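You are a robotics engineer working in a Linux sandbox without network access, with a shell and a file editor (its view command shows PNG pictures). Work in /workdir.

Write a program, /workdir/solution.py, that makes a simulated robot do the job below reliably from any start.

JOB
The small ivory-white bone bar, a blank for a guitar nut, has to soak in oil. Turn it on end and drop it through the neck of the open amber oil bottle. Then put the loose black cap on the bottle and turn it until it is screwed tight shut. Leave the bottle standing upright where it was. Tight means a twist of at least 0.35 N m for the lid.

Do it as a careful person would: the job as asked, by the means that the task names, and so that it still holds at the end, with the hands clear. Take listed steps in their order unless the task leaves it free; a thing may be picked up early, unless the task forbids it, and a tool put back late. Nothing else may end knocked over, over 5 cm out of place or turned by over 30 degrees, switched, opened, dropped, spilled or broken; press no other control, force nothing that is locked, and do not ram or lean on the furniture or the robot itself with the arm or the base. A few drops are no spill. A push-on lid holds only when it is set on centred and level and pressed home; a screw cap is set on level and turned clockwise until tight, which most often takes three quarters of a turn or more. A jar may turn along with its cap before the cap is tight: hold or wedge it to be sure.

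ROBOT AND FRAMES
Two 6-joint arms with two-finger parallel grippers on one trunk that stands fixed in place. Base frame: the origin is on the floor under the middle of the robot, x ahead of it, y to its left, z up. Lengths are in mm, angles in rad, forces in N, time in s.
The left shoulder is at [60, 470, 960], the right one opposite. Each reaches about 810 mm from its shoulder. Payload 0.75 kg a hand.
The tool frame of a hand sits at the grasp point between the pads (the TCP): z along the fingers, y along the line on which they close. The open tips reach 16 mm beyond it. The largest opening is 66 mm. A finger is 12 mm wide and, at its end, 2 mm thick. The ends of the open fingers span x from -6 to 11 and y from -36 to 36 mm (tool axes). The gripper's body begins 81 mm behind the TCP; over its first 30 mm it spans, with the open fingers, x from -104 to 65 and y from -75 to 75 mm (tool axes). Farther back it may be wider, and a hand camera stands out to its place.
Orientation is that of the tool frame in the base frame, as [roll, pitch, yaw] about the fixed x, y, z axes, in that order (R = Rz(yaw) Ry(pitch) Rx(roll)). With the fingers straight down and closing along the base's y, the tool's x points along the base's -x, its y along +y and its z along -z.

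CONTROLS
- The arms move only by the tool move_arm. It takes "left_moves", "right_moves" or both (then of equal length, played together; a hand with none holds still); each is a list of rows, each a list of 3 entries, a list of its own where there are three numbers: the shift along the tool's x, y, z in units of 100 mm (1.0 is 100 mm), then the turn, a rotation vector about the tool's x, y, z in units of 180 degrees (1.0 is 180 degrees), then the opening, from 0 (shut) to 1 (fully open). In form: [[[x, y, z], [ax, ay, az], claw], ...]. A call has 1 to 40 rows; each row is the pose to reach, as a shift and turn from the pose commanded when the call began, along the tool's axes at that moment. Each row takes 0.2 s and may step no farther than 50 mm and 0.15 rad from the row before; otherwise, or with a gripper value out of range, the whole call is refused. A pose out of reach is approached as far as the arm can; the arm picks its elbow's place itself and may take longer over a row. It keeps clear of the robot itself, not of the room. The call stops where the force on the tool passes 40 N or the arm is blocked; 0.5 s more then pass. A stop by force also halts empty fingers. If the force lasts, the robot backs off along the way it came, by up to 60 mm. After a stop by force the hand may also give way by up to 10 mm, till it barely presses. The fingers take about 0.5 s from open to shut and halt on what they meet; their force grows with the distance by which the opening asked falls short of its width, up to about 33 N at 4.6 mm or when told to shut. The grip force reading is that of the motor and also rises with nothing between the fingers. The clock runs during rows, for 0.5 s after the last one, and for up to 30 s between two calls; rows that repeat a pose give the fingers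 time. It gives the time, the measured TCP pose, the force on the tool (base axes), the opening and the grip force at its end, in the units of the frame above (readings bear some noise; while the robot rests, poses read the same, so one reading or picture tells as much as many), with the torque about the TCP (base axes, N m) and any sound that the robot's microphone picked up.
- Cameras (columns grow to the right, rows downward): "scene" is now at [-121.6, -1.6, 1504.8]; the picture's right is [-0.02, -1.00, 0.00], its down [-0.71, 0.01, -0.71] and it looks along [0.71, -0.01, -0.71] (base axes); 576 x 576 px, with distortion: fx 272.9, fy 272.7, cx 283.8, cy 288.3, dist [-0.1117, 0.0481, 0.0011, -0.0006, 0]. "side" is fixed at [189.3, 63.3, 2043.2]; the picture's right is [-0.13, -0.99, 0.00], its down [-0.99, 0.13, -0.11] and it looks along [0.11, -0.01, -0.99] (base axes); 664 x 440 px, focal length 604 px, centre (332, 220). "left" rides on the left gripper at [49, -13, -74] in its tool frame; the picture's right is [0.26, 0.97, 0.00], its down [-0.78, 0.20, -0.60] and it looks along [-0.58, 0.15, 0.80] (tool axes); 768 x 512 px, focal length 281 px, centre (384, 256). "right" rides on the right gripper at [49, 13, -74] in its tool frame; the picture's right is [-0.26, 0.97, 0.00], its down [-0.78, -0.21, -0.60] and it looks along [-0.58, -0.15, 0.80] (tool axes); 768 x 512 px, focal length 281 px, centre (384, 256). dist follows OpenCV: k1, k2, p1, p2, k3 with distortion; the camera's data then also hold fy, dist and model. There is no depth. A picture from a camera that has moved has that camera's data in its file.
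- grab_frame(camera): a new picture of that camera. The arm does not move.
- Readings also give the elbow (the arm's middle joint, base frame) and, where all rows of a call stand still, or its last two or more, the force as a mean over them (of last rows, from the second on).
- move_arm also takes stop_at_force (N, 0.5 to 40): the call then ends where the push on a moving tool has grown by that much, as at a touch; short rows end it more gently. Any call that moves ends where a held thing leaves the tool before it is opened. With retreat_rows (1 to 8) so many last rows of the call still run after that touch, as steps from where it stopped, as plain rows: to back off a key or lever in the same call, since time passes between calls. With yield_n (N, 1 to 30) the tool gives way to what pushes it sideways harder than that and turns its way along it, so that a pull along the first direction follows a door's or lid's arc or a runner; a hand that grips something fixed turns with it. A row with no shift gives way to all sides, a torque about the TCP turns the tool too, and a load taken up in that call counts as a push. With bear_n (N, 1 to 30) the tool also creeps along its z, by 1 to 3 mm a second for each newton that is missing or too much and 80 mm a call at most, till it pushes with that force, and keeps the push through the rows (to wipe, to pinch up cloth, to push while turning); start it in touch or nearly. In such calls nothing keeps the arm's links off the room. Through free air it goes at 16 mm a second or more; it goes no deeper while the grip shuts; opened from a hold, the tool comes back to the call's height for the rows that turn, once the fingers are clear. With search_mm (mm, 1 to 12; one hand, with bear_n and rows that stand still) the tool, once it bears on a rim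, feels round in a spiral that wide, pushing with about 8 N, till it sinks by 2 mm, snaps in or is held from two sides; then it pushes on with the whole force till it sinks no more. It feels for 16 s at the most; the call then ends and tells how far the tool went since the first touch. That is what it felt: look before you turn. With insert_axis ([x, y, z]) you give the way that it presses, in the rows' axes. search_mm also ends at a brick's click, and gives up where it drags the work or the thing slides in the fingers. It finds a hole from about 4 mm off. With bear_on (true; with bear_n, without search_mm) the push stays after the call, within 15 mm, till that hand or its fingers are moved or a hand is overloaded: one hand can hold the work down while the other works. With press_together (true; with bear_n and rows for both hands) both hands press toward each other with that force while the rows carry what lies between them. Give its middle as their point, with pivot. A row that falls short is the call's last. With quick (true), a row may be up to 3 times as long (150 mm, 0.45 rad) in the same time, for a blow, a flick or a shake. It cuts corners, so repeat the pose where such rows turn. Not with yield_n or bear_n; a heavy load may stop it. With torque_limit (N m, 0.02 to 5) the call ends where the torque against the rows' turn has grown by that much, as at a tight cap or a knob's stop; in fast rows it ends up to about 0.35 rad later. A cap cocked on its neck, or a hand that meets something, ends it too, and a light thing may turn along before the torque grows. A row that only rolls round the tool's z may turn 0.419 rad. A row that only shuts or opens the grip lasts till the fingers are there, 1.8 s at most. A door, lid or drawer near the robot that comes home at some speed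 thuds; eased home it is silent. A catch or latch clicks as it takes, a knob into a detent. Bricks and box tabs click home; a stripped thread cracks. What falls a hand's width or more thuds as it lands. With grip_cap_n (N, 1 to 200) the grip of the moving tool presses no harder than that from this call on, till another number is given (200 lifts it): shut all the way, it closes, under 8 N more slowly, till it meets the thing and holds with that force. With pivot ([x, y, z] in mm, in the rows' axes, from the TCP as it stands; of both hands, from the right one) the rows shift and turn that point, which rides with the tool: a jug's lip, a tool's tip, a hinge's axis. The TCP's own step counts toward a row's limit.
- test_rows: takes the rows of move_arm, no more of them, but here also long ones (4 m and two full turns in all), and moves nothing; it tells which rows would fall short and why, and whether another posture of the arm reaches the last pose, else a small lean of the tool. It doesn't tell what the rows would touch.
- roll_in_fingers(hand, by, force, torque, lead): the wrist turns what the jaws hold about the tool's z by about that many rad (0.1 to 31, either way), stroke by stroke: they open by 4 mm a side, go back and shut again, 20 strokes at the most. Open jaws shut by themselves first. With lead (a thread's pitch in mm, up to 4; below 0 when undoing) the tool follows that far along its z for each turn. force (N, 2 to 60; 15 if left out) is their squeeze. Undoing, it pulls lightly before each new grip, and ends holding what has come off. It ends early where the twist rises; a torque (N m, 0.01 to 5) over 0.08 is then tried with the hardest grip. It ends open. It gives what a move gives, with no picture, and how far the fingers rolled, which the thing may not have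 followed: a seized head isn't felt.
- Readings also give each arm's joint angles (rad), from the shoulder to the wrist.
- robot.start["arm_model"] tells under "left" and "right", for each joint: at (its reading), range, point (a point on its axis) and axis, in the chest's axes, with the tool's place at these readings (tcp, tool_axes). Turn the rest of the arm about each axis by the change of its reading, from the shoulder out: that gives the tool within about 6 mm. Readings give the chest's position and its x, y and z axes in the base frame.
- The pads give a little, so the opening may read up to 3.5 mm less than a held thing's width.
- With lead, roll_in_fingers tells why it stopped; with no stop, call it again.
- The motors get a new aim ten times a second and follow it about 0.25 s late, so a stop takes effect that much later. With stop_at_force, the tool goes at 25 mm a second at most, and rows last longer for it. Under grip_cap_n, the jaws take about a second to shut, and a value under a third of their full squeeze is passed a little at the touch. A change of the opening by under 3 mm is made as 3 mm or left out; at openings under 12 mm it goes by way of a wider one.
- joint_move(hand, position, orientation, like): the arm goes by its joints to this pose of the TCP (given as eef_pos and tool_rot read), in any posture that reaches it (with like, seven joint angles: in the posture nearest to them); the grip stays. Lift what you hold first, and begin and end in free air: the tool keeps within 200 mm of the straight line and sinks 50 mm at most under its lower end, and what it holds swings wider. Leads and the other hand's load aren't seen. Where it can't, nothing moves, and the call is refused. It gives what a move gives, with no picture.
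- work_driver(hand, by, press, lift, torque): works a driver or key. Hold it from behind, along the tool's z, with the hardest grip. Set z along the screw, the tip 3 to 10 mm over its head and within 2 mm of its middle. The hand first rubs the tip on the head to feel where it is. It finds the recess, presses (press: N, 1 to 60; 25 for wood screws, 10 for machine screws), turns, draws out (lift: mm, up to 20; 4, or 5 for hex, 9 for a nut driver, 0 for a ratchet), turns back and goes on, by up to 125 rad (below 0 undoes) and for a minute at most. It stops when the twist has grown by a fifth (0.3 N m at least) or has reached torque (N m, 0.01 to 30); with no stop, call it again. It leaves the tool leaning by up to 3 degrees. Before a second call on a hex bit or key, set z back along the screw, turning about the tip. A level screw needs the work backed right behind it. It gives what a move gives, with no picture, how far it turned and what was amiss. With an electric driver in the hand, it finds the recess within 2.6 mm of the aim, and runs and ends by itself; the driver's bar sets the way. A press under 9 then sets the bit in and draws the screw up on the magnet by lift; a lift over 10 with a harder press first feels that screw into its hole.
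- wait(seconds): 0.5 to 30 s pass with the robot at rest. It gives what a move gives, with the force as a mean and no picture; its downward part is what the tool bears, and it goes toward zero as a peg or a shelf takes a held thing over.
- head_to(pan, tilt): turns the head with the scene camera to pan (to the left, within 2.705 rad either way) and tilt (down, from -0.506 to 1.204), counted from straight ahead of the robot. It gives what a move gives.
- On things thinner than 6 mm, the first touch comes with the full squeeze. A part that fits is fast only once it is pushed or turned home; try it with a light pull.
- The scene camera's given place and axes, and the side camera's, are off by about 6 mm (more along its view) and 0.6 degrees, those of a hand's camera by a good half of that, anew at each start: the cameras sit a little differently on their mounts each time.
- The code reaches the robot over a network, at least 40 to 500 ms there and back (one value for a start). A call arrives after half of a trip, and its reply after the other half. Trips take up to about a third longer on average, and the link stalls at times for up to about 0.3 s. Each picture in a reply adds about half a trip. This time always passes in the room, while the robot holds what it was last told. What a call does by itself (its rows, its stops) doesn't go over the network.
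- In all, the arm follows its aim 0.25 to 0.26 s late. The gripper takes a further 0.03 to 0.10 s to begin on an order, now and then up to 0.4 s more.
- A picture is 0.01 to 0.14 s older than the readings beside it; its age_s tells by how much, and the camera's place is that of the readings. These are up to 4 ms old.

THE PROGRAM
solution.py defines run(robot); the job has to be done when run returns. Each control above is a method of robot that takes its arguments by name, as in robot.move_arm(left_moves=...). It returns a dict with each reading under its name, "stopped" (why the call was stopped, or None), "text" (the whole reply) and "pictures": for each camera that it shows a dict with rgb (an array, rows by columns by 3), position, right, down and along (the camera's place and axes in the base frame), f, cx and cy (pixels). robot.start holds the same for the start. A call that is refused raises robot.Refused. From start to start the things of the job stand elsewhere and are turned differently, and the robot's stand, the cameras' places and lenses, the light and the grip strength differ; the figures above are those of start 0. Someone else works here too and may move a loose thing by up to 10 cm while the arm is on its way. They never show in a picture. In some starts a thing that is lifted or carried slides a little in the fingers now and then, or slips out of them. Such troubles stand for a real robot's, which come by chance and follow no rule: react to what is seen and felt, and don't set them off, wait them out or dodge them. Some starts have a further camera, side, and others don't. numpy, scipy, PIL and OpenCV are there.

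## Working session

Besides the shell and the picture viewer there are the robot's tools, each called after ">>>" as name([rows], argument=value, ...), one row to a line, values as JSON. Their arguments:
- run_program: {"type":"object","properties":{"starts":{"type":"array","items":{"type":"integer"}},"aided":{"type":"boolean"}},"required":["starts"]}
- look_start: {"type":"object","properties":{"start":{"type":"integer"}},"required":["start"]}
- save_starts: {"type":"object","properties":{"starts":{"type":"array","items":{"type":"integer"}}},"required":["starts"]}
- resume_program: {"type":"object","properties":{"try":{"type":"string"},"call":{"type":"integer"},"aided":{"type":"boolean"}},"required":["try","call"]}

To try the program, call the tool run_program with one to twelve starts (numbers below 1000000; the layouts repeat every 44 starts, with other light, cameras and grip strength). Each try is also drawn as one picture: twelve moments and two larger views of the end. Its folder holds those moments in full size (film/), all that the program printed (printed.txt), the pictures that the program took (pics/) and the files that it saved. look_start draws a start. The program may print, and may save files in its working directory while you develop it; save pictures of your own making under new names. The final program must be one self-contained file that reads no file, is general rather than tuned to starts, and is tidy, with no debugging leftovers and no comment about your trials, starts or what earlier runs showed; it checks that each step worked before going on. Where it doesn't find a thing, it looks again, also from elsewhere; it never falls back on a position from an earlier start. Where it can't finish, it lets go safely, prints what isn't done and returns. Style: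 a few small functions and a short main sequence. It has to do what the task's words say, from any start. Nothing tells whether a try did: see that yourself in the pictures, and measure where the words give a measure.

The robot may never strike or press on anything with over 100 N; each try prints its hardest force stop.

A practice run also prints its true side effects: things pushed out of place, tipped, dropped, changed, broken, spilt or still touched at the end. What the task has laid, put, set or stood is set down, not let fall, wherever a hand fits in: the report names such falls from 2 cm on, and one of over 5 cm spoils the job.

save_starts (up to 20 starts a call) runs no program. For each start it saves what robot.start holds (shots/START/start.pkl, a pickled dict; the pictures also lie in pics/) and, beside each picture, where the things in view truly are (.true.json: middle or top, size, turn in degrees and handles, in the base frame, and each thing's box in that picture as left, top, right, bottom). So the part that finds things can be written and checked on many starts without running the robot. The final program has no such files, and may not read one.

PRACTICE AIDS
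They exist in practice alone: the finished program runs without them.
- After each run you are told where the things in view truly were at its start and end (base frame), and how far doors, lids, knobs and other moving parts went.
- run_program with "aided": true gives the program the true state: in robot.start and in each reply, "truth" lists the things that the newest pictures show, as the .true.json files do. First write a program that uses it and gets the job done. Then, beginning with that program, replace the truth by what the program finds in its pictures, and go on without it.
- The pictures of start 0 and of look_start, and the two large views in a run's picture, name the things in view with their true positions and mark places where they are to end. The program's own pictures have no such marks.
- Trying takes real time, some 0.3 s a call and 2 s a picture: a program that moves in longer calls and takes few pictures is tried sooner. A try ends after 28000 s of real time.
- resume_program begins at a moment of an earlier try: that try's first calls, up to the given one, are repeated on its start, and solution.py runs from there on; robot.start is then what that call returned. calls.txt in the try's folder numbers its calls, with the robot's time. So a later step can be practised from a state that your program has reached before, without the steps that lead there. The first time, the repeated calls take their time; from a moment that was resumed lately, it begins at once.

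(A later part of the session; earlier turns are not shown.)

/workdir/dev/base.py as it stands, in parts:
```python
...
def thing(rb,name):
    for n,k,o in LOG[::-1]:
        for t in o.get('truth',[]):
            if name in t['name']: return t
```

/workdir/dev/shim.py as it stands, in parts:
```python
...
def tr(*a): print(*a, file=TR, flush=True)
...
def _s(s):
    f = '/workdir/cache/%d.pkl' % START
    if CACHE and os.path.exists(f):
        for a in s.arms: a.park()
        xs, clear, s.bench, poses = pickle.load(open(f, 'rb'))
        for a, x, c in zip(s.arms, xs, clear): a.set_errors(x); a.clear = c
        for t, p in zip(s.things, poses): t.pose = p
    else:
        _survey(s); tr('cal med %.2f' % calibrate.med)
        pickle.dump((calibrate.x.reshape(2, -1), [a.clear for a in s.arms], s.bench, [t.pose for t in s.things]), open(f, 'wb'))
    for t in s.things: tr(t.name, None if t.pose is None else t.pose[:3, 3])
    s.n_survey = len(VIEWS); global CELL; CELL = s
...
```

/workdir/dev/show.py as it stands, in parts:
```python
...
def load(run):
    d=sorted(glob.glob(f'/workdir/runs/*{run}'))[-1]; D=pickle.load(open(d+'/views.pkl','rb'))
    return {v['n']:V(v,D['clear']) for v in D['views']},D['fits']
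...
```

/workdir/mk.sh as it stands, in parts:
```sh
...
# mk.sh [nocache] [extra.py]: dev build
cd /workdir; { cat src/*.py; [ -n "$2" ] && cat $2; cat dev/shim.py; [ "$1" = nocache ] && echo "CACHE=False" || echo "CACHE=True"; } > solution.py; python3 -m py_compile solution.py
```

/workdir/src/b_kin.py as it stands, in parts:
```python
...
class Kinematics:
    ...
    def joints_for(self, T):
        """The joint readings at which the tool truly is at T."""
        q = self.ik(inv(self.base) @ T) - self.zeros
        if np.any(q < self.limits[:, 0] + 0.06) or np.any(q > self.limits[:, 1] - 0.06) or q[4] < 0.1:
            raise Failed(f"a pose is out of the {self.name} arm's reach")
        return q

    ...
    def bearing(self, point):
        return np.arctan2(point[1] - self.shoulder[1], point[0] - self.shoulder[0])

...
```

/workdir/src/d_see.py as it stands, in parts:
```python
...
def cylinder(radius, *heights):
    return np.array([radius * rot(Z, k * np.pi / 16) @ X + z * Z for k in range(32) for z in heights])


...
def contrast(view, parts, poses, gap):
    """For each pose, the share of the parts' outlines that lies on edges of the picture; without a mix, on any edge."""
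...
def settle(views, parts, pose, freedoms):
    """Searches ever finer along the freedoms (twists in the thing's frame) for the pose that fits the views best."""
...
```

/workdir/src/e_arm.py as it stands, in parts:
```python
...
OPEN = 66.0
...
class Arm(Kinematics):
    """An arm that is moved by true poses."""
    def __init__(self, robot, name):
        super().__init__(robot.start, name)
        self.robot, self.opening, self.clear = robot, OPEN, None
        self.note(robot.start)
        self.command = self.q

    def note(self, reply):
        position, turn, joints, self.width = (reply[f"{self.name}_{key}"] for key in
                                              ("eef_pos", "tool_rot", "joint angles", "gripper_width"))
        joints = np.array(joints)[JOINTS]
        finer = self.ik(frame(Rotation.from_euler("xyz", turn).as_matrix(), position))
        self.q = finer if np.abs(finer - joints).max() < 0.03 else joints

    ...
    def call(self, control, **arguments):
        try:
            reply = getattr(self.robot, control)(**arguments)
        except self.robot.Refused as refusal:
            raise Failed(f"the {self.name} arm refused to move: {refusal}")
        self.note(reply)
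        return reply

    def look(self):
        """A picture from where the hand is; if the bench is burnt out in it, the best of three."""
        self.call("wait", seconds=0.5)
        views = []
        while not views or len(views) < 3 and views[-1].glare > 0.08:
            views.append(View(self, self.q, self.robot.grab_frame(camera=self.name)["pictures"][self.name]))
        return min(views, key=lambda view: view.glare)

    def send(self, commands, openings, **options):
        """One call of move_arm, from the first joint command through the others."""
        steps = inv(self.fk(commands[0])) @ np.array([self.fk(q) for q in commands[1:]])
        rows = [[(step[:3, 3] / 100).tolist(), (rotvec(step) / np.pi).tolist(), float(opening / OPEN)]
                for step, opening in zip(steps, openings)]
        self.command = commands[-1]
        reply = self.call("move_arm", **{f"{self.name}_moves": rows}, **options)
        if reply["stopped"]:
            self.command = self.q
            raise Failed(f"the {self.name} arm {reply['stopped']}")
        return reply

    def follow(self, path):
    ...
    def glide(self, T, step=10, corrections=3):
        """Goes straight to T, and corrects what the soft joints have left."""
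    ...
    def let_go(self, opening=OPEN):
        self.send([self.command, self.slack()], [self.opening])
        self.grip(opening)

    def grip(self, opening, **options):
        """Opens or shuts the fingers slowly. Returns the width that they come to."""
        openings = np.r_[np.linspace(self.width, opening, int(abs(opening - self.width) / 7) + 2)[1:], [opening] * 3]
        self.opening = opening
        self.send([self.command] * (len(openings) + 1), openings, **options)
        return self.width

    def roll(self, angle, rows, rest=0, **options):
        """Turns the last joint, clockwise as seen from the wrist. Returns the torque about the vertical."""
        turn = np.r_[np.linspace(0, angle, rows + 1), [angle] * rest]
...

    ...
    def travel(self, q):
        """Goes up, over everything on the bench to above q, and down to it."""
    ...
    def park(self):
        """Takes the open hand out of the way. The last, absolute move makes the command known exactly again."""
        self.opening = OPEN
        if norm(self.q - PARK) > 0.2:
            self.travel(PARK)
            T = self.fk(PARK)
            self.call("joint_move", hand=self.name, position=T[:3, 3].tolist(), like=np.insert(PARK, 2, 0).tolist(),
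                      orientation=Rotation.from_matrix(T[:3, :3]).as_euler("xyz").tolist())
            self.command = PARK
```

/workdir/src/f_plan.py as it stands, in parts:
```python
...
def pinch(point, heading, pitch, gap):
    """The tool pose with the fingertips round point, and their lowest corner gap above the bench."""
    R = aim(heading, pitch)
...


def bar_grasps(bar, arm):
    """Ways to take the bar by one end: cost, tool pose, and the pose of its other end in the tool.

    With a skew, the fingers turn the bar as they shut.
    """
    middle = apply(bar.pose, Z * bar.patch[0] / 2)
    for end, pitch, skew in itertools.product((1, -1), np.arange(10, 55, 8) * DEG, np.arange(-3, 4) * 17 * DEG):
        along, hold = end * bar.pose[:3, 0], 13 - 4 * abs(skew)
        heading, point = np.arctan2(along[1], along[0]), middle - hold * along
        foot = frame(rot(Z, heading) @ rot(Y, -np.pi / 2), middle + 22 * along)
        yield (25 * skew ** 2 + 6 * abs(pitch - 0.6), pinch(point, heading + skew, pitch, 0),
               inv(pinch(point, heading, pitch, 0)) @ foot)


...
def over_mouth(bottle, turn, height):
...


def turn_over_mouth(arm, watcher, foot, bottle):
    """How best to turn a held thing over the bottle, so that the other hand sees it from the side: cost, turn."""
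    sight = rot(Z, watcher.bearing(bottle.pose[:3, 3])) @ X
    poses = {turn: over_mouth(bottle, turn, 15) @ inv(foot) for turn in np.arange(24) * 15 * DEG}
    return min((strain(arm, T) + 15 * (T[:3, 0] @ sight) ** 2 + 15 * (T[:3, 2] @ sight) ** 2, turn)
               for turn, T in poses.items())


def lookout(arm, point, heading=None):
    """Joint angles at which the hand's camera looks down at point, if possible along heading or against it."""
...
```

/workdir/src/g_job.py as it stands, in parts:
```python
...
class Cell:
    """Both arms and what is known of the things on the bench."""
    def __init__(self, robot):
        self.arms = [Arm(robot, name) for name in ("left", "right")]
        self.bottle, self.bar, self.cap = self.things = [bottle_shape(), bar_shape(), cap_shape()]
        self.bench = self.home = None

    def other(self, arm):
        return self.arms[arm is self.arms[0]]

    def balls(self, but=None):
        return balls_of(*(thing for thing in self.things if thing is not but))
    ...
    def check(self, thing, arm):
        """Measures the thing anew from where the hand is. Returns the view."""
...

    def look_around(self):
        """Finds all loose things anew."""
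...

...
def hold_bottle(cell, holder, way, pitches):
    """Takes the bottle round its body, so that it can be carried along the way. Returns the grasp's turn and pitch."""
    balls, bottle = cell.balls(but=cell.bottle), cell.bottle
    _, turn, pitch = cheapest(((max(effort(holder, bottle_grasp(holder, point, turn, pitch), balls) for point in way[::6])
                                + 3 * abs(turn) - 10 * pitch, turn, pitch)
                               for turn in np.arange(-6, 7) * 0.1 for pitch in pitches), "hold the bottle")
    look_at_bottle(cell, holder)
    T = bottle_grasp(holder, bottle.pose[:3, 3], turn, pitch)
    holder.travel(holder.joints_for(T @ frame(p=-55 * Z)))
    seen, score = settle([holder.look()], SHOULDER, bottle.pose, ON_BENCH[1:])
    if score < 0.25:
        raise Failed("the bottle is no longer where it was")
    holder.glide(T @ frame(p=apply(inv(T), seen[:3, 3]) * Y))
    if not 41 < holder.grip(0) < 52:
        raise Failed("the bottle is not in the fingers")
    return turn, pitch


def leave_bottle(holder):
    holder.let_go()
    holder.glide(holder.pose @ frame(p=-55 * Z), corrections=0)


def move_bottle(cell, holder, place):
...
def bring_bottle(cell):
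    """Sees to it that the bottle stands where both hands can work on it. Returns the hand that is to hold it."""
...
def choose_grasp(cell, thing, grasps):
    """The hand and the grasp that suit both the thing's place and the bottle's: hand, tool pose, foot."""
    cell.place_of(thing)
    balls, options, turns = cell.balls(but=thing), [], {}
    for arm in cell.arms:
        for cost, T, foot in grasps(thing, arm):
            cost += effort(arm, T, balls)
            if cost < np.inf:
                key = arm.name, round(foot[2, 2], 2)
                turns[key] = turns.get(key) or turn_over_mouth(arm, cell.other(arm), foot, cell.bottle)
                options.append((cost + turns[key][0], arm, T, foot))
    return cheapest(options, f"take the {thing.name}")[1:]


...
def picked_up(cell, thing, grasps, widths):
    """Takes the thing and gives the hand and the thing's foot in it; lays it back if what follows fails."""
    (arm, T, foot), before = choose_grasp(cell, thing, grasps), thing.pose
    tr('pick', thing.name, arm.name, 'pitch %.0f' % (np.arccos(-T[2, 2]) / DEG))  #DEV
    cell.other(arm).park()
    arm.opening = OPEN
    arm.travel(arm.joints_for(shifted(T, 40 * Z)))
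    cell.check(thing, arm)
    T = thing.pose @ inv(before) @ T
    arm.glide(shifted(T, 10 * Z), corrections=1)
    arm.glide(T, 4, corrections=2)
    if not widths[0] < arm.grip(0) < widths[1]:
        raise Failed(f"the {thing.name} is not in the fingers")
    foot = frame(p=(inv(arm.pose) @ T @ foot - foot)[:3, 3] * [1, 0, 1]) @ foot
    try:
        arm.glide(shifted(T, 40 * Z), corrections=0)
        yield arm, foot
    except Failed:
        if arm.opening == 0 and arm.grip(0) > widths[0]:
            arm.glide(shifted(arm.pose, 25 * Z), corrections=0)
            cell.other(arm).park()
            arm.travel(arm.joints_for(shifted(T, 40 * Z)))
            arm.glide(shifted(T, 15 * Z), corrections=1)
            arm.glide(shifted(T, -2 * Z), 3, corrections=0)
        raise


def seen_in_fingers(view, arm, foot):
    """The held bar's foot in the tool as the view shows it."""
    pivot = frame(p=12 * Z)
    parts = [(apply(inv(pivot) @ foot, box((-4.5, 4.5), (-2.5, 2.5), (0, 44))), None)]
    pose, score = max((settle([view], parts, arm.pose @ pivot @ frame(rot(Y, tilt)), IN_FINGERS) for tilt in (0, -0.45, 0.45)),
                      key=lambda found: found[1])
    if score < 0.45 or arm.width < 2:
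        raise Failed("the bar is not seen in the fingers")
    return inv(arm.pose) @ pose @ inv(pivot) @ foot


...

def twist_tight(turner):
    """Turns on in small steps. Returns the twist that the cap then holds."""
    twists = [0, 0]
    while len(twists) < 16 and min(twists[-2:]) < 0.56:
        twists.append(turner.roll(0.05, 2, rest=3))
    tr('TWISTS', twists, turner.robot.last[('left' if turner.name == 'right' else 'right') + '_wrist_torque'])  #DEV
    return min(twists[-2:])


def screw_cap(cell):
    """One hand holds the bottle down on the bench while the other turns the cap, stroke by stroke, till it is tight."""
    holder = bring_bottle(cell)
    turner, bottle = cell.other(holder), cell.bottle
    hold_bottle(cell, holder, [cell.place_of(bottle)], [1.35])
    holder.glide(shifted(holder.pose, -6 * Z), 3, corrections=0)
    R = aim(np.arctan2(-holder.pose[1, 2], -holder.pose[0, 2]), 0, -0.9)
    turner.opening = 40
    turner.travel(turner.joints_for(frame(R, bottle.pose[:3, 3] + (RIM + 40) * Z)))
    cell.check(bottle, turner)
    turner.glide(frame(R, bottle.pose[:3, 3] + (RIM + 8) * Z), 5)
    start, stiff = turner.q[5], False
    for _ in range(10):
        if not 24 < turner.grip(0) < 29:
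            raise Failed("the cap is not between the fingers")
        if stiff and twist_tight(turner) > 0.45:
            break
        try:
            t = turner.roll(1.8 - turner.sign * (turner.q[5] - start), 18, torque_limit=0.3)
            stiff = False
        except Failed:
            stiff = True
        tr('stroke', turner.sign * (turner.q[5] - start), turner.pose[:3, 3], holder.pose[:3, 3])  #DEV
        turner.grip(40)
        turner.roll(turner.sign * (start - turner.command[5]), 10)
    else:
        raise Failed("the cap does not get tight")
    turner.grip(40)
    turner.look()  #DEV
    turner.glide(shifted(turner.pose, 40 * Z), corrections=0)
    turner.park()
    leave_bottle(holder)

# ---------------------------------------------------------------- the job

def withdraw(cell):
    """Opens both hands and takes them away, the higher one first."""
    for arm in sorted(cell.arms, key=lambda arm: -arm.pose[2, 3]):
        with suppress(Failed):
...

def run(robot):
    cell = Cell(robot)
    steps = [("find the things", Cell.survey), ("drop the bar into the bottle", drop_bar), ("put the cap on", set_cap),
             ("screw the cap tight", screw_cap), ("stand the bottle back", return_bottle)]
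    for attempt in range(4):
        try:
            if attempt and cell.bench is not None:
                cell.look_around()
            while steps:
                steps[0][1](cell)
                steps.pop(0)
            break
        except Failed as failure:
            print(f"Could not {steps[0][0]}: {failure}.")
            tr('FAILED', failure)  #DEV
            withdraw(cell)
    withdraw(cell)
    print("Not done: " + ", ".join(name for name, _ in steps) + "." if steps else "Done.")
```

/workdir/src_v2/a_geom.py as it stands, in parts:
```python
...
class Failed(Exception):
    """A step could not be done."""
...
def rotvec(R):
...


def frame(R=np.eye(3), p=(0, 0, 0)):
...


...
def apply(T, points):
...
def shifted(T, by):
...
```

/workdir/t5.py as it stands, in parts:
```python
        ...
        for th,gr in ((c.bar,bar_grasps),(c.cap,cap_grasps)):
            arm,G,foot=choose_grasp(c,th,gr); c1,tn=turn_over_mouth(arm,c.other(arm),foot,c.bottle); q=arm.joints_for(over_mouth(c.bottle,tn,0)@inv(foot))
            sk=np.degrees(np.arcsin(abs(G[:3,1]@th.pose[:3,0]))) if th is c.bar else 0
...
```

>>> resume_program(try="022_start20", call=43)

```text
start 20: the program ran to its end; ended at 87 s after 12 calls; force stops 0; side effects: bone nut is still touched; picture: runs/023_start20/film.png
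truly, at the start (base frame, mm): bone nut blank middle [596.0, -218.0, 904.0], turned 119.0 degrees; fretboard oil bottle middle [382.0, -132.0, 964.0], turned 124.0 degrees; outer handscrew handle middle [423.0, -495.0, 926.0], turned to -0.0 degrees (shut 0.0, open 360.0); blue masking tape roll middle [449.0, -572.0, 971.0], turned 90.0 degrees; handscrew jaw middle [431.0, -576.0, 925.0], turned to -0.0 degrees (shut -12.0, open 38.0); lid middle [540.0, -80.0, 908.0], turned 90.0 degrees
truly, at the end (base frame, mm): bone nut blank middle [604.0, -213.0, 904.0], turned 154.0 degrees; fretboard oil bottle middle [314.0, -152.0, 964.0], turned 118.0 degrees; lid middle [540.0, -80.0, 908.0], turned 90.0 degrees; fret spacing card middle [601.0, -498.0, 902.0], turned 28.0 degrees; outer handscrew handle middle [423.0, -495.0, 926.0], turned to -0.0 degrees (shut 0.0, open 360.0); blue masking tape roll middle [449.0, -572.0, 971.0], turned 90.0 degrees; handscrew jaw middle [431.0, -576.0, 925.0], turned to -0.0 degrees (shut -12.0, open 38.0); blue pencil middle [554.0, -607.0, 906.0], turned 18.0 degrees; wooden handscrew clamp middle [467.0, -614.0, 925.0], turned 27.0 degrees
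truly, parts that move: outer handscrew handle turns from 0 (shut) to 360 (open) degrees: -0 at the start, -0 to -0 on the way, -0 at the end; handscrew jaw turns from -12 (shut) to 38 (open) degrees: -0 at the start, -0 to -0 on the way, -0 at the end; inner handscrew handle turns from 0 (shut) to 360 (open) degrees: -0 at the start, -0 to -0 on the way, -0 at the end
24 25.3 3.7 [584.0, -210.7, 914.3] [-5.7, -1.3, 11.8]
18 19.6 3.6 [584.2, -210.4, 914.3] [-4.0, 0.0, 9.9]
14 15.6 3.9 [584.1, -210.3, 914.4] [-8.5, -2.9, 9.6]
10 10.1 3.1 [584.0, -210.6, 914.3] [-7.1, -3.4, 10.8]
6 5.9 0.0 [585.8, -210.4, 914.6] [-8.3, -6.4, 7.2]
0 3.7 33.0 [586.1, -210.5, 915.6] [-3.1, -2.7, 9.6]
```

View /workdir/pics/m.png

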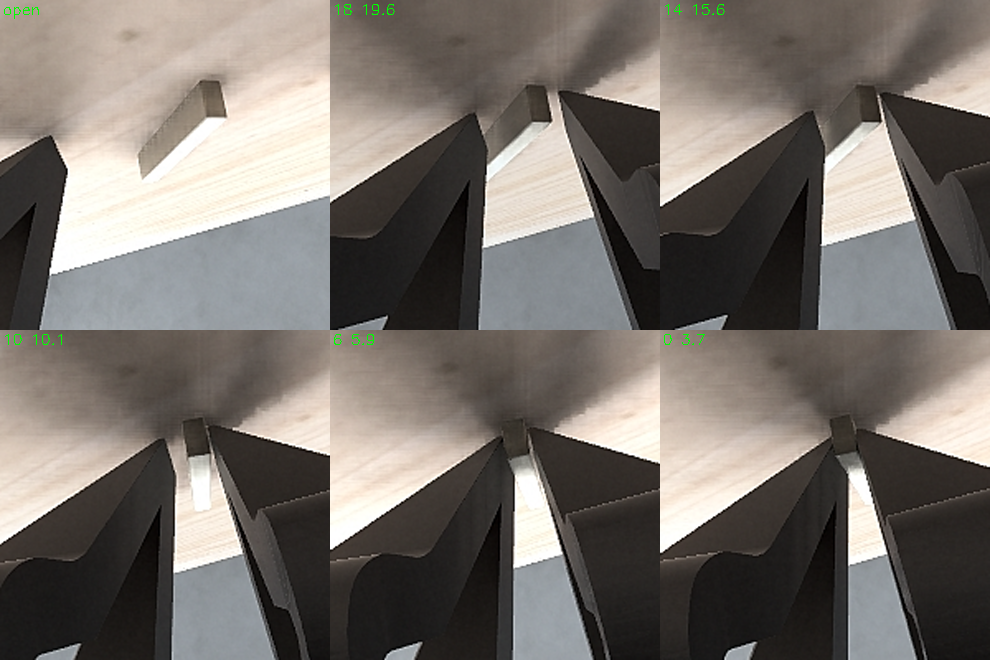

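```bash
cd /workdir; grep -hB1 -E "grip 0 -> [34]\.[0-9] " runs/02[12]*/trace.txt runs/01[5-9]*/trace.txt | grep glide | sed 's/.*err//' | tr '\n' ';'; echo; cat > t6.py <<'E'
import sys; sys.path.insert(0,'dev')
from show import *
body=np.r_[cylinder(23.8,0,80),cylinder(11.5,108)]
for run,ns,capped in (('022_start12',(16,75),0),('022_start20',(13,),0),('022_start20',(236,288),1),('021_start1',(268,),1),('021_start12',(14,),0),('021_start2',(13,),0)):
    views,fits=load(run); top=CAPPED if capped else RING
    models=dict(A=SHOULDER,B=top+SHOULDER,C=top+[(body,None)],D=top,E=[(body,None)]+SHOULDER)
    for n in ns:
        n=min((f[0][0] for f in fits if len(f[0])==1 and len(f[1][0][0])==96),key=lambda m:abs(m-n))
        v=views[n]; P0=[f[2] for f in fits if f[0]==[n]][0]; out=[]
        for k,m in models.items():
            P,sc=settle([v],m,P0,ON_BENCH[1:]); neg=[]
            for r in (-40,-22,22,40):
                for a in (-30,0,30):
                    Q,s2=settle([v],m,shifted(P0,(r*v.tool[:3,1]+a*v.tool[:3,2])*[1,1,0]),ON_BENCH[1:])
                    neg.append(s2)
            out.append(f'{k} {(v.tool[:3,:3].T@(P[:3,3]-P0[:3,3]))[1:].round(1)} {sc:.2f}/{max(neg):.2f}')
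        print(n,*out)
E
python3 t6.py
```

```text
 [-0.7 -0.8  0.3] 0.2deg wd497 F[-9. 10.  1.]; [ 0.8 -0.1  0.5] 0.4deg wd516 F[ 9. -6. 12.]; [-0.2 -0.4 -1.3] 0.1deg wd413 F[  8. -12.  -2.]; [0.8 0.6 2.5] 0.7deg wd531 F[-9. -6.  5.]; [ 1.2 -0.8  1.9] 0.6deg wd499 F[10.  1. 11.]; [-0.8 -0.3  0.4] 0.3deg wd516 F[-17.  15.   2.];
16 A [-1.1  1.6] 0.18/0.11 B [-0.9  0.8] 0.62/0.11 C [-0.8  0.8] 0.78/0.21 D [-0.9  0.8] 0.86/0.23 E [-1.5 -0.8] 0.40/0.20
75 A [-1.6  1.3] 0.18/0.11 B [-1.2  0.7] 0.62/0.12 C [-1.2  0.7] 0.77/0.20 D [-1.2  0.7] 0.85/0.23 E [-1.9  1.1] 0.38/0.22
13 A [-0.1 -1.5] 0.41/0.23 B [-0.2 -1.9] 0.45/0.19 C [-0.3 -1.9] 0.50/0.22 D [-0.3 -1.9] 0.47/0.25 E [-0.3 -1.8] 0.49/0.24
236 A [ 0.  -1.3] 0.35/0.19 B [ 0.1 -1.5] 0.37/0.14 C [ 0.1 -1.6] 0.48/0.21 D [-2.9 -1.9] 0.43/0.20 E [-0.3 -0.6] 0.47/0.24
288 A [-0.1 -0.5] 0.59/0.30 B [ 0.5 -4.1] 0.37/0.17 C [-0.2  4.5] 0.41/0.20 D [-6.4  3.3] 0.26/0.19 E [-0.6  0.1] 0.60/0.24
268 A [-0.9 -2.7] 0.46/0.23 B [-0.9 -2.3] 0.46/0.20 C [-0.9 -2.4] 0.54/0.22 D [-1.  -2.1] 0.48/0.21 E [-0.9 -2.8] 0.54/0.25
13 A [-1.8 -1.6] 0.61/0.32 B [-1.7 -2.2] 0.76/0.18 C [-1.8 -2.3] 0.76/0.19 D [-1.7 -2.2] 0.84/0.18 E [-1.9 -2.9] 0.60/0.30
89 A [0.8 0.9] 0.62/0.35 B [ 0.6 -0.8] 0.74/0.19 C [ 0.7 -0.7] 0.75/0.21 D [ 0.5 -0.8] 0.82/0.19 E [ 0.3 -2. ] 0.61/0.40
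```

```bash
cd /workdir; cat > t6.py <<'E'
import sys; sys.path.insert(0,'dev')
from show import *
for run in ('022_start20','021_start20','021_start1','021_start2','021_start12'):
    views,fits=load(run); ns=[]
    for f in fits:
        if len(f[4])==1 and (f[2][2,3]>1036 or f[2][2,3]<990):
            v=views[f[0][0]]; P0=f[2]; out=[]; ns.append(f'{v.n}:25')
            pivot=v.tool@frame(p=10*Z); foot=inv(pivot)@P0
            for k,m in dict(W=[-2*WARM],U=[None],WU=[-2*WARM,None]).items():
                parts=[(apply(foot,cylinder(14,0,16)),mix) for mix in m]
                P,sc=settle([v],parts,pivot,IN_FINGERS); D=inv(P0)@P@foot
                out.append(f'{k} {apply(D,8*Z)[::2].round(1)-[0,8]} {rotvec(D)[1]/DEG:.0f}d {sc:.2f}/{contrast(v,parts,pivot[None],1.8)[0]:.2f}')
            print(v.n,int(P0[2,3]),*out)
E
python3 t6.py | sed 's/  */ /g'; python3 dev/show.py 022_start20 4 250 196:30:t 202:30:t 208:30:t 218:30:t
```

```text
196 931 W [-1.3 0.4] 5d 0.69/0.62 U [ 1.4 -1. ] 1d 0.94/0.91 WU [ 0.3 -0.5] 3d 0.81/0.76
202 1047 W [ 3.5 -1.8] -0d 0.51/0.44 U [ 1.1 -0.6] 0d 0.85/0.85 WU [ 2.2 -1.2] 1d 0.69/0.64
144 912 W [-1.4 0.6] 5d 0.68/0.64 U [ 4.7 -2.1] -3d 0.92/0.94 WU [ 0.3 -0.2] 3d 0.80/0.79
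163 936 W [ 3. -0.7] -3d 0.69/0.17 U [ 2.3 -0.2] -6d 0.91/0.42 WU [ 2.7 -0.4] -3d 0.79/0.30
169 1049 W [ 3.5 -1.8] -12d 0.66/0.10 U [ 3.3 -0.6] 4d 0.90/0.54 WU [ 3.2 -1.1] -0d 0.79/0.32
156 937 W [ 3.7 -2.4] -0d 0.76/0.51 U [ 2.3 -1.4] 1d 0.92/0.76 WU [ 4. -2.7] 0d 0.83/0.63
162 1049 W [ 3.2 -3. ] 1d 0.72/0.21 U [ 2.7 -2.9] 0d 0.86/0.64 WU [ 2.9 -3. ] 1d 0.79/0.43
186 1048 W [ 2.9 -2.3] 0d 0.76/0.45 U [ 2.3 -1.9] 1d 0.89/0.64 WU [ 4.1 -3. ] -0d 0.81/0.55
79 936 W [0.2 0.3] 6d 0.68/0.58 U [0.5 0.2] 6d 0.88/0.74 WU [0.4 0.1] 7d 0.78/0.66
85 1049 W [1. 0.] 3d 0.78/0.60 U [ 2.5 -1.5] -1d 0.91/0.70 WU [ 2.5 -1.3] -2d 0.84/0.65
```

View /workdir/pics/m.png

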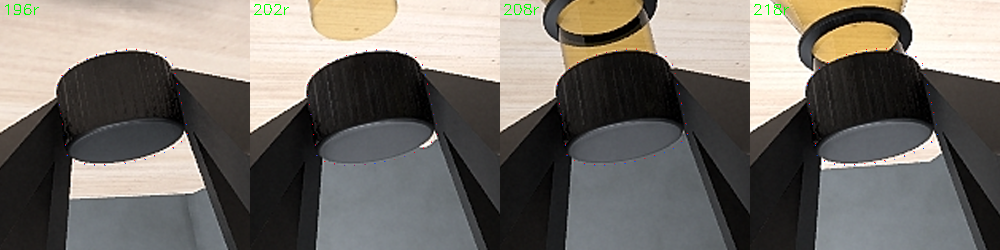

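```bash
cd /workdir; python3 - <<'E'
import re
def sub(f,a,b,n=1):
    s=open(f).read(); assert s.count(a)>=1,(f,a); s=s.replace(a,b) if n==0 else s.replace(a,b,n); open(f,'w').write(s)
def between(f,a,b,new):
    s=open(f).read(); i=s.index(a); j=s.index(b,i) if b else len(s); open(f,'w').write(s[:i]+new+s[j:])
f='src/e_arm.py'
sub(f,'self.robot, self.opening, self.clear = robot, OPEN, None','self.robot, self.opening, self.other, self.clear = robot, OPEN, None, None')
sub(f,'''        self.note(reply)
        return reply
''','''        for arm in (self, self.other):
            arm.note(reply)
            if reply["stopped"]:                # after a stop both arms are told to stay where they are
                arm.command = arm.q + arm.lag(arm.q).mean(0)
        if reply["stopped"]:
            raise Failed(f"the {self.name} arm {reply['stopped']}")
        return reply
''')
sub(f,'''        reply = self.call("move_arm", **{f"{self.name}_moves": rows}, **options)
        if reply["stopped"]:
            self.command = self.q
            raise Failed(f"the {self.name} arm {reply['stopped']}")
        return reply
''','''        return self.call("move_arm", **{f"{self.name}_moves": rows}, **options)
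''')
between(f,'        if norm(self.q - PARK) > 0.2:\n            self.travel',None,'''        if norm(self.q - PARK) > 0.2:
            self.travel(PARK)
        if self.command is not PARK:
            self.command, T = PARK, self.fk(PARK)
            self.call("joint_move", hand=self.name, position=T[:3, 3].tolist(), like=np.insert(PARK, 2, 0).tolist(),
                      orientation=Rotation.from_matrix(T[:3, :3]).as_euler("xyz").tolist())
''')
f='src/f_plan.py'
sub(f,'yield (25 * skew ** 2 + 6 * abs(pitch - 0.6), pinch(point, heading + skew, pitch, 0),\n               inv(pinch(point, heading, pitch, 0)) @ foot)','yield (130 * abs(skew) ** 3 + 6 * abs(pitch - 0.6), pinch(point, heading + skew, pitch, 1),\n               inv(pinch(point, heading, pitch, 1)) @ foot)')
sub(f,'def turn_over_mouth(arm, watcher, foot, bottle):','def turn_over_mouth(arm, foot, bottle):')
sub(f,'watcher.bearing(','arm.other.bearing(')
f='src/g_job.py'
s=open(f).read()
s=s.replace('''    def other(self, arm):
        return self.arms[arm is self.arms[0]]

''','')
s=re.sub(r'(cell|self)\.other\((\w+)\)',r'\2.other',s)
s=s.replace('''        self.arms = [Arm(robot, name) for name in ("left", "right")]
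''','''        left, right = self.arms = [Arm(robot, name) for name in ("left", "right")]
        left.other, right.other = right, left
''')
s=s.replace('turn_over_mouth(arm, arm.other, ','turn_over_mouth(arm, ')
s=s.replace('''settle([holder.look()], SHOULDER, bottle.pose, ON_BENCH[1:])
    if score < 0.25:''','''settle([holder.look()], bottle.parts + SHOULDER, bottle.pose, ON_BENCH[1:])
    if score < 0.26:''')
s=s.replace('''    if not widths[0] < arm.grip(0) < widths[1]:
        raise Failed(f"the {thing.name} is not in the fingers")
    foot =''','''    arm.grip(0, grip_cap_n=5)
    if not widths[0] < arm.grip(0, grip_cap_n=200) < widths[1]:
        raise Failed(f"the {thing.name} is not in the fingers")
    foot =''')
open(f,'w').write(s)
between(f,'def seen_in_fingers','def twist_tight','''def present(arm, foot, bottle):
    """Brings the held thing over the bottle, and the other hand's camera beside it. Returns the thing's turn."""
    turn = turn_over_mouth(arm, foot, bottle)[1]
    arm.travel(arm.joints_for(over_mouth(bottle, turn, 25) @ inv(foot)))
    arm.other.travel(lookout(arm.other, apply(bottle.pose, RIM * Z), turn + np.pi / 2))
    return turn


def seen_in_fingers(views, arm, foot, corners):
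    """The foot of the held thing in the tool as the views show it, for the thing may have slid."""
    pivot = frame(p=12 * Z)
    parts = [(apply(inv(pivot) @ foot, corners), None)]
    pose, score = max((settle(views, parts, arm.pose @ pivot @ frame(rot(Y, tilt)), IN_FINGERS) for tilt in (0, -0.45, 0.45)),
                      key=lambda found: found[1])
    if score < 0.45 or arm.width < 2:
        raise Failed("nothing is seen in the fingers")
    tr('in hand', (inv(foot) @ inv(arm.pose) @ pose @ inv(pivot) @ foot)[:3, 3], rotvec(inv(arm.pose) @ pose) / DEG, '%.2f' % score)  #DEV
    return inv(arm.pose) @ pose @ inv(pivot) @ foot


def drop_bar(cell):
    """Turns the bar on end, lines it up under the other hand's camera, and lets it go inside the neck."""
    bring_bottle(cell)
    bottle, corners = cell.bottle, box((-4.5, 4.5), (-2.5, 2.5), (0, 44))
    with picked_up(cell, cell.bar, bar_grasps, (2, 11)) as (arm, foot):
        turn = present(arm, foot, bottle)
        for _ in range(4):
            foot = seen_in_fingers([cell.check(bottle, arm.other)], arm, foot, corners)
            if norm((inv(over_mouth(bottle, turn, 9)) @ arm.pose @ foot)[:3, 3] * [1, 1, 0.4]) < 2:
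                break
            arm.glide(over_mouth(bottle, turn, 9) @ inv(foot))
        arm.glide(over_mouth(bottle, turn, -15) @ inv(foot), 4, corrections=0)
        foot = seen_in_fingers([arm.other.look()], arm, foot, corners)
        x, y, z = (inv(over_mouth(bottle, turn, 0)) @ arm.pose @ foot)[:3, 3]
        tr('BAR AT', np.array([x, y, z]))  #DEV
        if np.hypot(x, y) > 9 or z > -6:
            raise Failed("the bar does not go into the neck")
        arm.let_go(25)
    cell.things.remove(cell.bar)
    arm.glide(shifted(arm.pose, 35 * Z), corrections=0)


def peck(arm, at_rim):
    """Lowers the cap from just above the rim. Returns whether it goes down over the neck."""
    arm.glide(shifted(at_rim, 4 * Z), 4, corrections=2)
    for push, depth in ((10, 2.5), (15, 6)):
        arm.glide(shifted(at_rim, -push * Z), 2, corrections=0)
        tr('PECK', arm.pose[:3, 3] - at_rim[:3, 3])  #DEV
        if arm.pose[2, 3] > at_rim[2, 3] - depth:
            return False
    return True


def set_cap(cell):
    """Lowers the cap onto the neck; where it meets the rim, lifts it and tries again a little to one side."""
    bring_bottle(cell)
    bottle = cell.bottle
    with picked_up(cell, cell.cap, cap_grasps, (24, 29)) as (arm, foot):
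        turn = present(arm, foot, bottle)
        for k in range(24):
            if k % 4 == 0:
                arm.glide(over_mouth(bottle, turn, 18) @ inv(foot), corrections=0)
                views = [cell.check(bottle, arm.other), cell.check(bottle, arm)]
                foot = seen_in_fingers(views, arm, foot, cylinder(14, 0, 16))
            if peck(arm, shifted(over_mouth(bottle, turn, 0) @ inv(foot), 0.6 * np.sqrt(k) * rot(Z, 2.4 * k) @ X)):
                break
        else:
            raise Failed("the cap does not go onto the neck")
        arm.let_go(45)
    cell.things.remove(cell.cap)
    bottle.parts, bottle.least = CAPPED, 0.3
    arm.glide(shifted(arm.pose, 40 * Z), corrections=0)
    arm.look(); arm.other.look()  #DEV


''')
between(f,'def twist_tight','def screw_cap','''def twist_tight(turner):
    """Turns on in small steps. Returns the twist that the cap then holds."""
    twists = [0]
    while len(twists) < 14 and twists[-1] < 0.55:
        twists.append(turner.roll(0.05, 2, rest=3))
    tr('TWISTS', twists, turner.robot.last[turner.other.name + '_wrist_torque'])  #DEV
    return max(twists)


def press_down(holder):
    holder.glide(shifted(holder.pose, -6 * Z), 3, corrections=0)


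''')
sub(f,'''    holder.glide(shifted(holder.pose, -6 * Z), 3, corrections=0)
    R =''','''    press_down(holder)
    R =''')
sub(f,'''            t = turner.roll(1.8''','''            turner.roll(1.8''')
sub(f,'''            stiff = True
''','''            stiff = True
            press_down(holder)
''')
sub(f,'''    leave_bottle(holder)


# ---------------------------------------------------------------- the job''','''    leave_bottle(holder)
    holder.park()


# ---------------------------------------------------------------- the job''')
between(f,'def run(robot):',None,'''def attempt(cell, name, step):
    """Tries a step; after a failure it clears the bench, finds the things anew and tries again."""
    for count in range(ATTEMPTS):
        try:
            if count and cell.bench is not None:
                cell.look_around()
            step(cell)
            return True
        except Failed as failure:
            print(f"Could not {name}: {failure}.")
            tr('FAILED', failure)  #DEV
            withdraw(cell)
    return False


def run(robot):
    cell = Cell(robot)
    steps = {"find the things": Cell.survey, "drop the bar into the bottle": drop_bar, "put the cap on": set_cap,
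             "screw the cap tight": screw_cap}
    undone = list(itertools.dropwhile(lambda name: attempt(cell, name, steps[name]), steps))
    if not attempt(cell, "stand the bottle back", return_bottle):
        undone.append("stand the bottle back")
    withdraw(cell)
    print(f"Not done: {', '.join(undone)}." if undone else "Done.")
''')
sub(f,'# ---------------------------------------------------------------- the job\n','# ---------------------------------------------------------------- the job\n\nATTEMPTS = 3\n\n')
sub('dev/shim.py',"        for a in s.arms: a.park()\n","")
sub('t5.py','turn_over_mouth(arm,c.other(arm),','turn_over_mouth(arm,')
E
cat > sum.sh <<'E'
#!/bin/bash
for s in "$@"; do echo -n "== $s: "; /workdir/tl.sh $s . | grep -E "^(cal med|FAILED|PECK|BAR AT|TWISTS|carried|pick|in hand|stroke)|leaves|sound|Sound" | sed 's/^stroke \(....\).*/s\1/; s/^PECK /P/; s/^in hand /H/; s/^\(.\{130\}\).*/\1/' | tr '\n' '|'; echo; done
E
python3 t5.py | grep -E ' s(17|34|51) |found'; ./mk.sh c
```

```text
0 r [300 150] -9 t-3 p12 j5<20 j6>39 wd427 bar l 1 p34 s17 wd492 j-10,10 cap l 1 p48 s0 wd526 j-9,10
8 l [ 300 -165] -8 t-3 p12 j5<22 j6>38 wd316 bar r 1 p34 s17 wd518 j-10,10 cap r 1 p32 s0 wd475 j-5,11
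17 l [ 300 -150] -9 t3 p12 j5<20 j6>39 wd488 bar r 1 p34 s17 wd523 j-10,10 cap r 0 p24 s0 wd503 j-3,12
20 l [ 300 -150] -9 t-2 p13 j5<23 j6>35 wd495 bar r 1 p34 s17 wd576 j-10,10 cap r 1 p40 s0 wd499 j-7,10
23 l [ 300 -150] -9 t-3 p12 j5<20 j6>39 wd480 bar l 10 p34 s34 wd574 j-3,6 cap r 0 p24 s0 wd503 j-3,12
29 l [ 300 -150] 7 t1 p11 j5<15 j6>12 wd483 bar l 10 p34 s17 wd524 j-3,6 cap r 0 p24 s0 wd503 j-3,12
39 r [300 150] -9 t-3 p12 j5<19 j6>39 wd475 bar l 1 p42 s17 wd570 j-8,10 cap l 1 p48 s0 wd526 j-9,10
```

>>> run_program(starts=[12,1,2], aided=true)

```text
start 12: the program ran to its end; ended at 621 s after 271 calls; force stops 0; side effects: none; picture: runs/024_start12/film.png
truly, at the start (base frame, mm): bone nut blank middle [523.0, 75.0, 904.0], turned -46.0 degrees; fretboard oil bottle middle [567.0, 154.0, 964.0], turned -129.0 degrees; fret spacing card middle [399.0, 348.0, 902.0], turned -152.0 degrees; lid middle [460.0, -70.0, 908.0], turned -90.0 degrees
truly, at the end (base frame, mm): bone nut blank middle [573.0, 152.0, 926.0], turned -109.0 degrees; fretboard oil bottle middle [573.0, 143.0, 964.0], turned -127.0 degrees; mahogany offcut middle [310.0, 538.0, 933.0], turned -135.0 degrees; blue pencil middle [446.0, 457.0, 906.0], turned -162.0 degrees; fret spacing card middle [399.0, 348.0, 902.0], turned -152.0 degrees; inner handscrew handle middle [495.0, 507.0, 927.0], turned to -0.0 degrees (shut 0.0, open 360.0); blue masking tape roll middle [551.0, 422.0, 971.0], turned -90.0 degrees; wooden handscrew clamp middle [533.0, 464.0, 925.0], turned -153.0 degrees; spiral notepad middle [491.0, 565.0, 905.0], turned -156.0 degrees; loose ebony fretboard middle [481.0, 652.0, 912.0], turned -177.0 degrees; handscrew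 jaw middle [569.0, 426.0, 925.0], turned to -0.0 degrees (shut -12.0, open 38.0); green bench mat middle [466.0, 667.0, 901.0], turned -90.0 degrees; outer handscrew handle middle [577.0, 345.0, 926.0], turned to -0.0 degrees (shut 0.0, open 360.0); small glue bottle middle [492.0, 694.0, 911.0], turned -178.0 degrees; guitar neck middle [344.0, 836.0, 976.0], turned 18.0 degrees; black eraser middle [583.0, 704.0, 914.0], turned -84.0 degrees
truly, parts that move: outer handscrew handle turns from 0 (shut) to 360 (open) degrees: -0 at the start, -0 to -0 on the way, -0 at the end; handscrew jaw turns from -12 (shut) to 38 (open) degrees: -0 at the start, -0 to -0 on the way, -0 at the end; inner handscrew handle turns from 0 (shut) to 360 (open) degrees: -0 at the start, -0 to -0 on the way, -0 at the end; blue bar clamp pad slides from 0 (shut) to 25 (open) mm: -0 at the start, -0 to -0 on the way, -0 at the end; blue bar clamp jaw slides from 0 (shut) to 420 (open) mm: 0 at the start, 0 to 0 on the way, 0 at the end; blue bar clamp handle turns from 0 (shut) to 360 (open) degrees: -0 at the start, -0 to -0 on the way, -0 at the end; grey bar clamp handle turns from 0 (shut) to 360 (open) degrees: 0 at the start, 0 to 0 on the way, 0 at the end
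Could not drop the bar into the bottle: something is in the left hand's way.
Done.

start 1: the program ran to its end; ended at 665 s after 349 calls; force stops 0; side effects: none; picture: runs/024_start1/film.png
truly, at the start (base frame, mm): bone nut blank middle [386.0, 63.0, 904.0], turned -40.0 degrees; fretboard oil bottle middle [473.0, 5.0, 964.0], turned 22.0 degrees; mahogany offcut middle [310.0, 488.0, 933.0], turned -135.0 degrees; blue pencil middle [446.0, 407.0, 906.0], turned -162.0 degrees; inner handscrew handle middle [495.0, 457.0, 927.0], turned to -0.0 degrees (shut 0.0, open 360.0); spiral notepad middle [491.0, 515.0, 905.0], turned -156.0 degrees; fret spacing card middle [399.0, 298.0, 902.0], turned -152.0 degrees; loose ebony fretboard middle [481.0, 602.0, 912.0], turned -177.0 degrees; blue masking tape roll middle [551.0, 372.0, 971.0], turned -90.0 degrees; wooden handscrew clamp middle [533.0, 414.0, 925.0], turned -153.0 degrees; green bench mat middle [466.0, 617.0, 901.0], turned -90.0 degrees; small glue bottle middle [492.0, 644.0, 911.0], turned -178.0 degrees; handscrew jaw middle [569.0, 376.0, 925.0], turned to -0.0 degrees (shut -12.0, open 38.0); guitar neck middle [344.0, 786.0, 976.0], turned 18.0 degrees; outer handscrew handle middle [577.0, 295.0, 926.0], turned to -0.0 degrees (shut 0.0, open 360.0); black eraser middle [583.0, 654.0, 914.0], turned -84.0 degrees
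truly, at the end (base frame, mm): bone nut blank middle [472.0, -2.0, 917.0], turned -117.0 degrees; fretboard oil bottle middle [472.0, -3.0, 964.0], turned 18.0 degrees; mahogany offcut middle [310.0, 488.0, 933.0], turned -135.0 degrees; blue pencil middle [446.0, 407.0, 906.0], turned -162.0 degrees; inner handscrew handle middle [495.0, 457.0, 927.0], turned to -0.0 degrees (shut 0.0, open 360.0); spiral notepad middle [491.0, 515.0, 905.0], turned -156.0 degrees; fret spacing card middle [399.0, 298.0, 902.0], turned -152.0 degrees; loose ebony fretboard middle [481.0, 602.0, 912.0], turned -177.0 degrees; blue masking tape roll middle [551.0, 372.0, 971.0], turned -90.0 degrees; wooden handscrew clamp middle [533.0, 414.0, 925.0], turned -153.0 degrees; green bench mat middle [466.0, 617.0, 901.0], turned -90.0 degrees; small glue bottle middle [492.0, 644.0, 911.0], turned -178.0 degrees; handscrew jaw middle [569.0, 376.0, 925.0], turned to -0.0 degrees (shut -12.0, open 38.0); guitar neck middle [344.0, 786.0, 976.0], turned 18.0 degrees; outer handscrew handle middle [577.0, 295.0, 926.0], turned to -0.0 degrees (shut 0.0, open 360.0); black eraser middle [583.0, 654.0, 914.0], turned -84.0 degrees
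truly, parts that move: inner handscrew handle turns from 0 (shut) to 360 (open) degrees: -0 at the start, -0 to -0 on the way, -0 at the end; handscrew jaw turns from -12 (shut) to 38 (open) degrees: -0 at the start, -0 to -0 on the way, -0 at the end; outer handscrew handle turns from 0 (shut) to 360 (open) degrees: -0 at the start, -0 to -0 on the way, -0 at the end; blue bar clamp pad slides from 0 (shut) to 25 (open) mm: -0 at the start, -0 to -0 on the way, -0 at the end; blue bar clamp jaw slides from 0 (shut) to 420 (open) mm: 0 at the start, 0 to 0 on the way, 0 at the end; blue bar clamp handle turns from 0 (shut) to 360 (open) degrees: -0 at the start, -0 to -0 on the way, -0 at the end; grey bar clamp handle turns from 0 (shut) to 360 (open) degrees: 0 at the start, 0 to 0 on the way, 0 at the end; grey bar clamp jaw slides from 0 (shut) to 420 (open) mm: 0 at the start, 0 to 0 on the way, 0 at the end
Could not drop the bar into the bottle: the bar is not in the fingers.
Could not drop the bar into the bottle: the bar does not go into the neck.
Done.

start 2: the program ran to its end; ended at 454 s after 222 calls; force stops 0; side effects: none; picture: runs/024_start2/film.png
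truly, at the start (base frame, mm): bone nut blank middle [331.0, 130.0, 904.0], turned -42.0 degrees; fretboard oil bottle middle [495.0, 11.0, 964.0], turned -77.0 degrees; mahogany offcut middle [310.0, 538.0, 933.0], turned -135.0 degrees; blue pencil middle [446.0, 457.0, 906.0], turned -162.0 degrees; fret spacing card middle [399.0, 348.0, 902.0], turned -152.0 degrees; inner handscrew handle middle [495.0, 507.0, 927.0], turned to -0.0 degrees (shut 0.0, open 360.0); blue masking tape roll middle [551.0, 422.0, 971.0], turned -90.0 degrees; wooden handscrew clamp middle [533.0, 464.0, 925.0], turned -153.0 degrees; spiral notepad middle [491.0, 565.0, 905.0], turned -156.0 degrees; loose ebony fretboard middle [481.0, 652.0, 912.0], turned -177.0 degrees; handscrew jaw middle [569.0, 426.0, 925.0], turned to -0.0 degrees (shut -12.0, open 38.0); green bench mat middle [466.0, 667.0, 901.0], turned -90.0 degrees; outer handscrew handle middle [577.0, 345.0, 926.0], turned to -0.0 degrees (shut 0.0, open 360.0); small glue bottle middle [492.0, 694.0, 911.0], turned -178.0 degrees; guitar neck middle [344.0, 836.0, 976.0], turned 18.0 degrees; black eraser middle [583.0, 704.0, 914.0], turned -84.0 degrees
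truly, at the end (base frame, mm): bone nut blank middle [493.0, 3.0, 926.0], turned 124.0 degrees; fretboard oil bottle middle [496.0, 6.0, 964.0], turned -77.0 degrees; mahogany offcut middle [310.0, 538.0, 933.0], turned -135.0 degrees; blue pencil middle [446.0, 457.0, 906.0], turned -162.0 degrees; fret spacing card middle [399.0, 348.0, 902.0], turned -152.0 degrees; inner handscrew handle middle [495.0, 507.0, 927.0], turned to -0.0 degrees (shut 0.0, open 360.0); blue masking tape roll middle [551.0, 422.0, 971.0], turned -90.0 degrees; wooden handscrew clamp middle [533.0, 464.0, 925.0], turned -153.0 degrees; spiral notepad middle [491.0, 565.0, 905.0], turned -156.0 degrees; loose ebony fretboard middle [481.0, 652.0, 912.0], turned -177.0 degrees; handscrew jaw middle [569.0, 426.0, 925.0], turned to -0.0 degrees (shut -12.0, open 38.0); green bench mat middle [466.0, 667.0, 901.0], turned -90.0 degrees; outer handscrew handle middle [577.0, 345.0, 926.0], turned to -0.0 degrees (shut 0.0, open 360.0); small glue bottle middle [492.0, 694.0, 911.0], turned -178.0 degrees; guitar neck middle [344.0, 836.0, 976.0], turned 18.0 degrees; black eraser middle [583.0, 704.0, 914.0], turned -84.0 degrees
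truly, parts that move: inner handscrew handle turns from 0 (shut) to 360 (open) degrees: -0 at the start, -0 to -0 on the way, -0 at the end; handscrew jaw turns from -12 (shut) to 38 (open) degrees: -0 at the start, -0 to -0 on the way, -0 at the end; outer handscrew handle turns from 0 (shut) to 360 (open) degrees: -0 at the start, -0 to -0 on the way, -0 at the end; blue bar clamp pad slides from 0 (shut) to 25 (open) mm: -0 at the start, -0 to -0 on the way, -0 at the end; blue bar clamp jaw slides from 0 (shut) to 420 (open) mm: 0 at the start, 0 to 0 on the way, 0 at the end; blue bar clamp handle turns from 0 (shut) to 360 (open) degrees: -0 at the start, -0 to -0 on the way, -0 at the end
Done.
```

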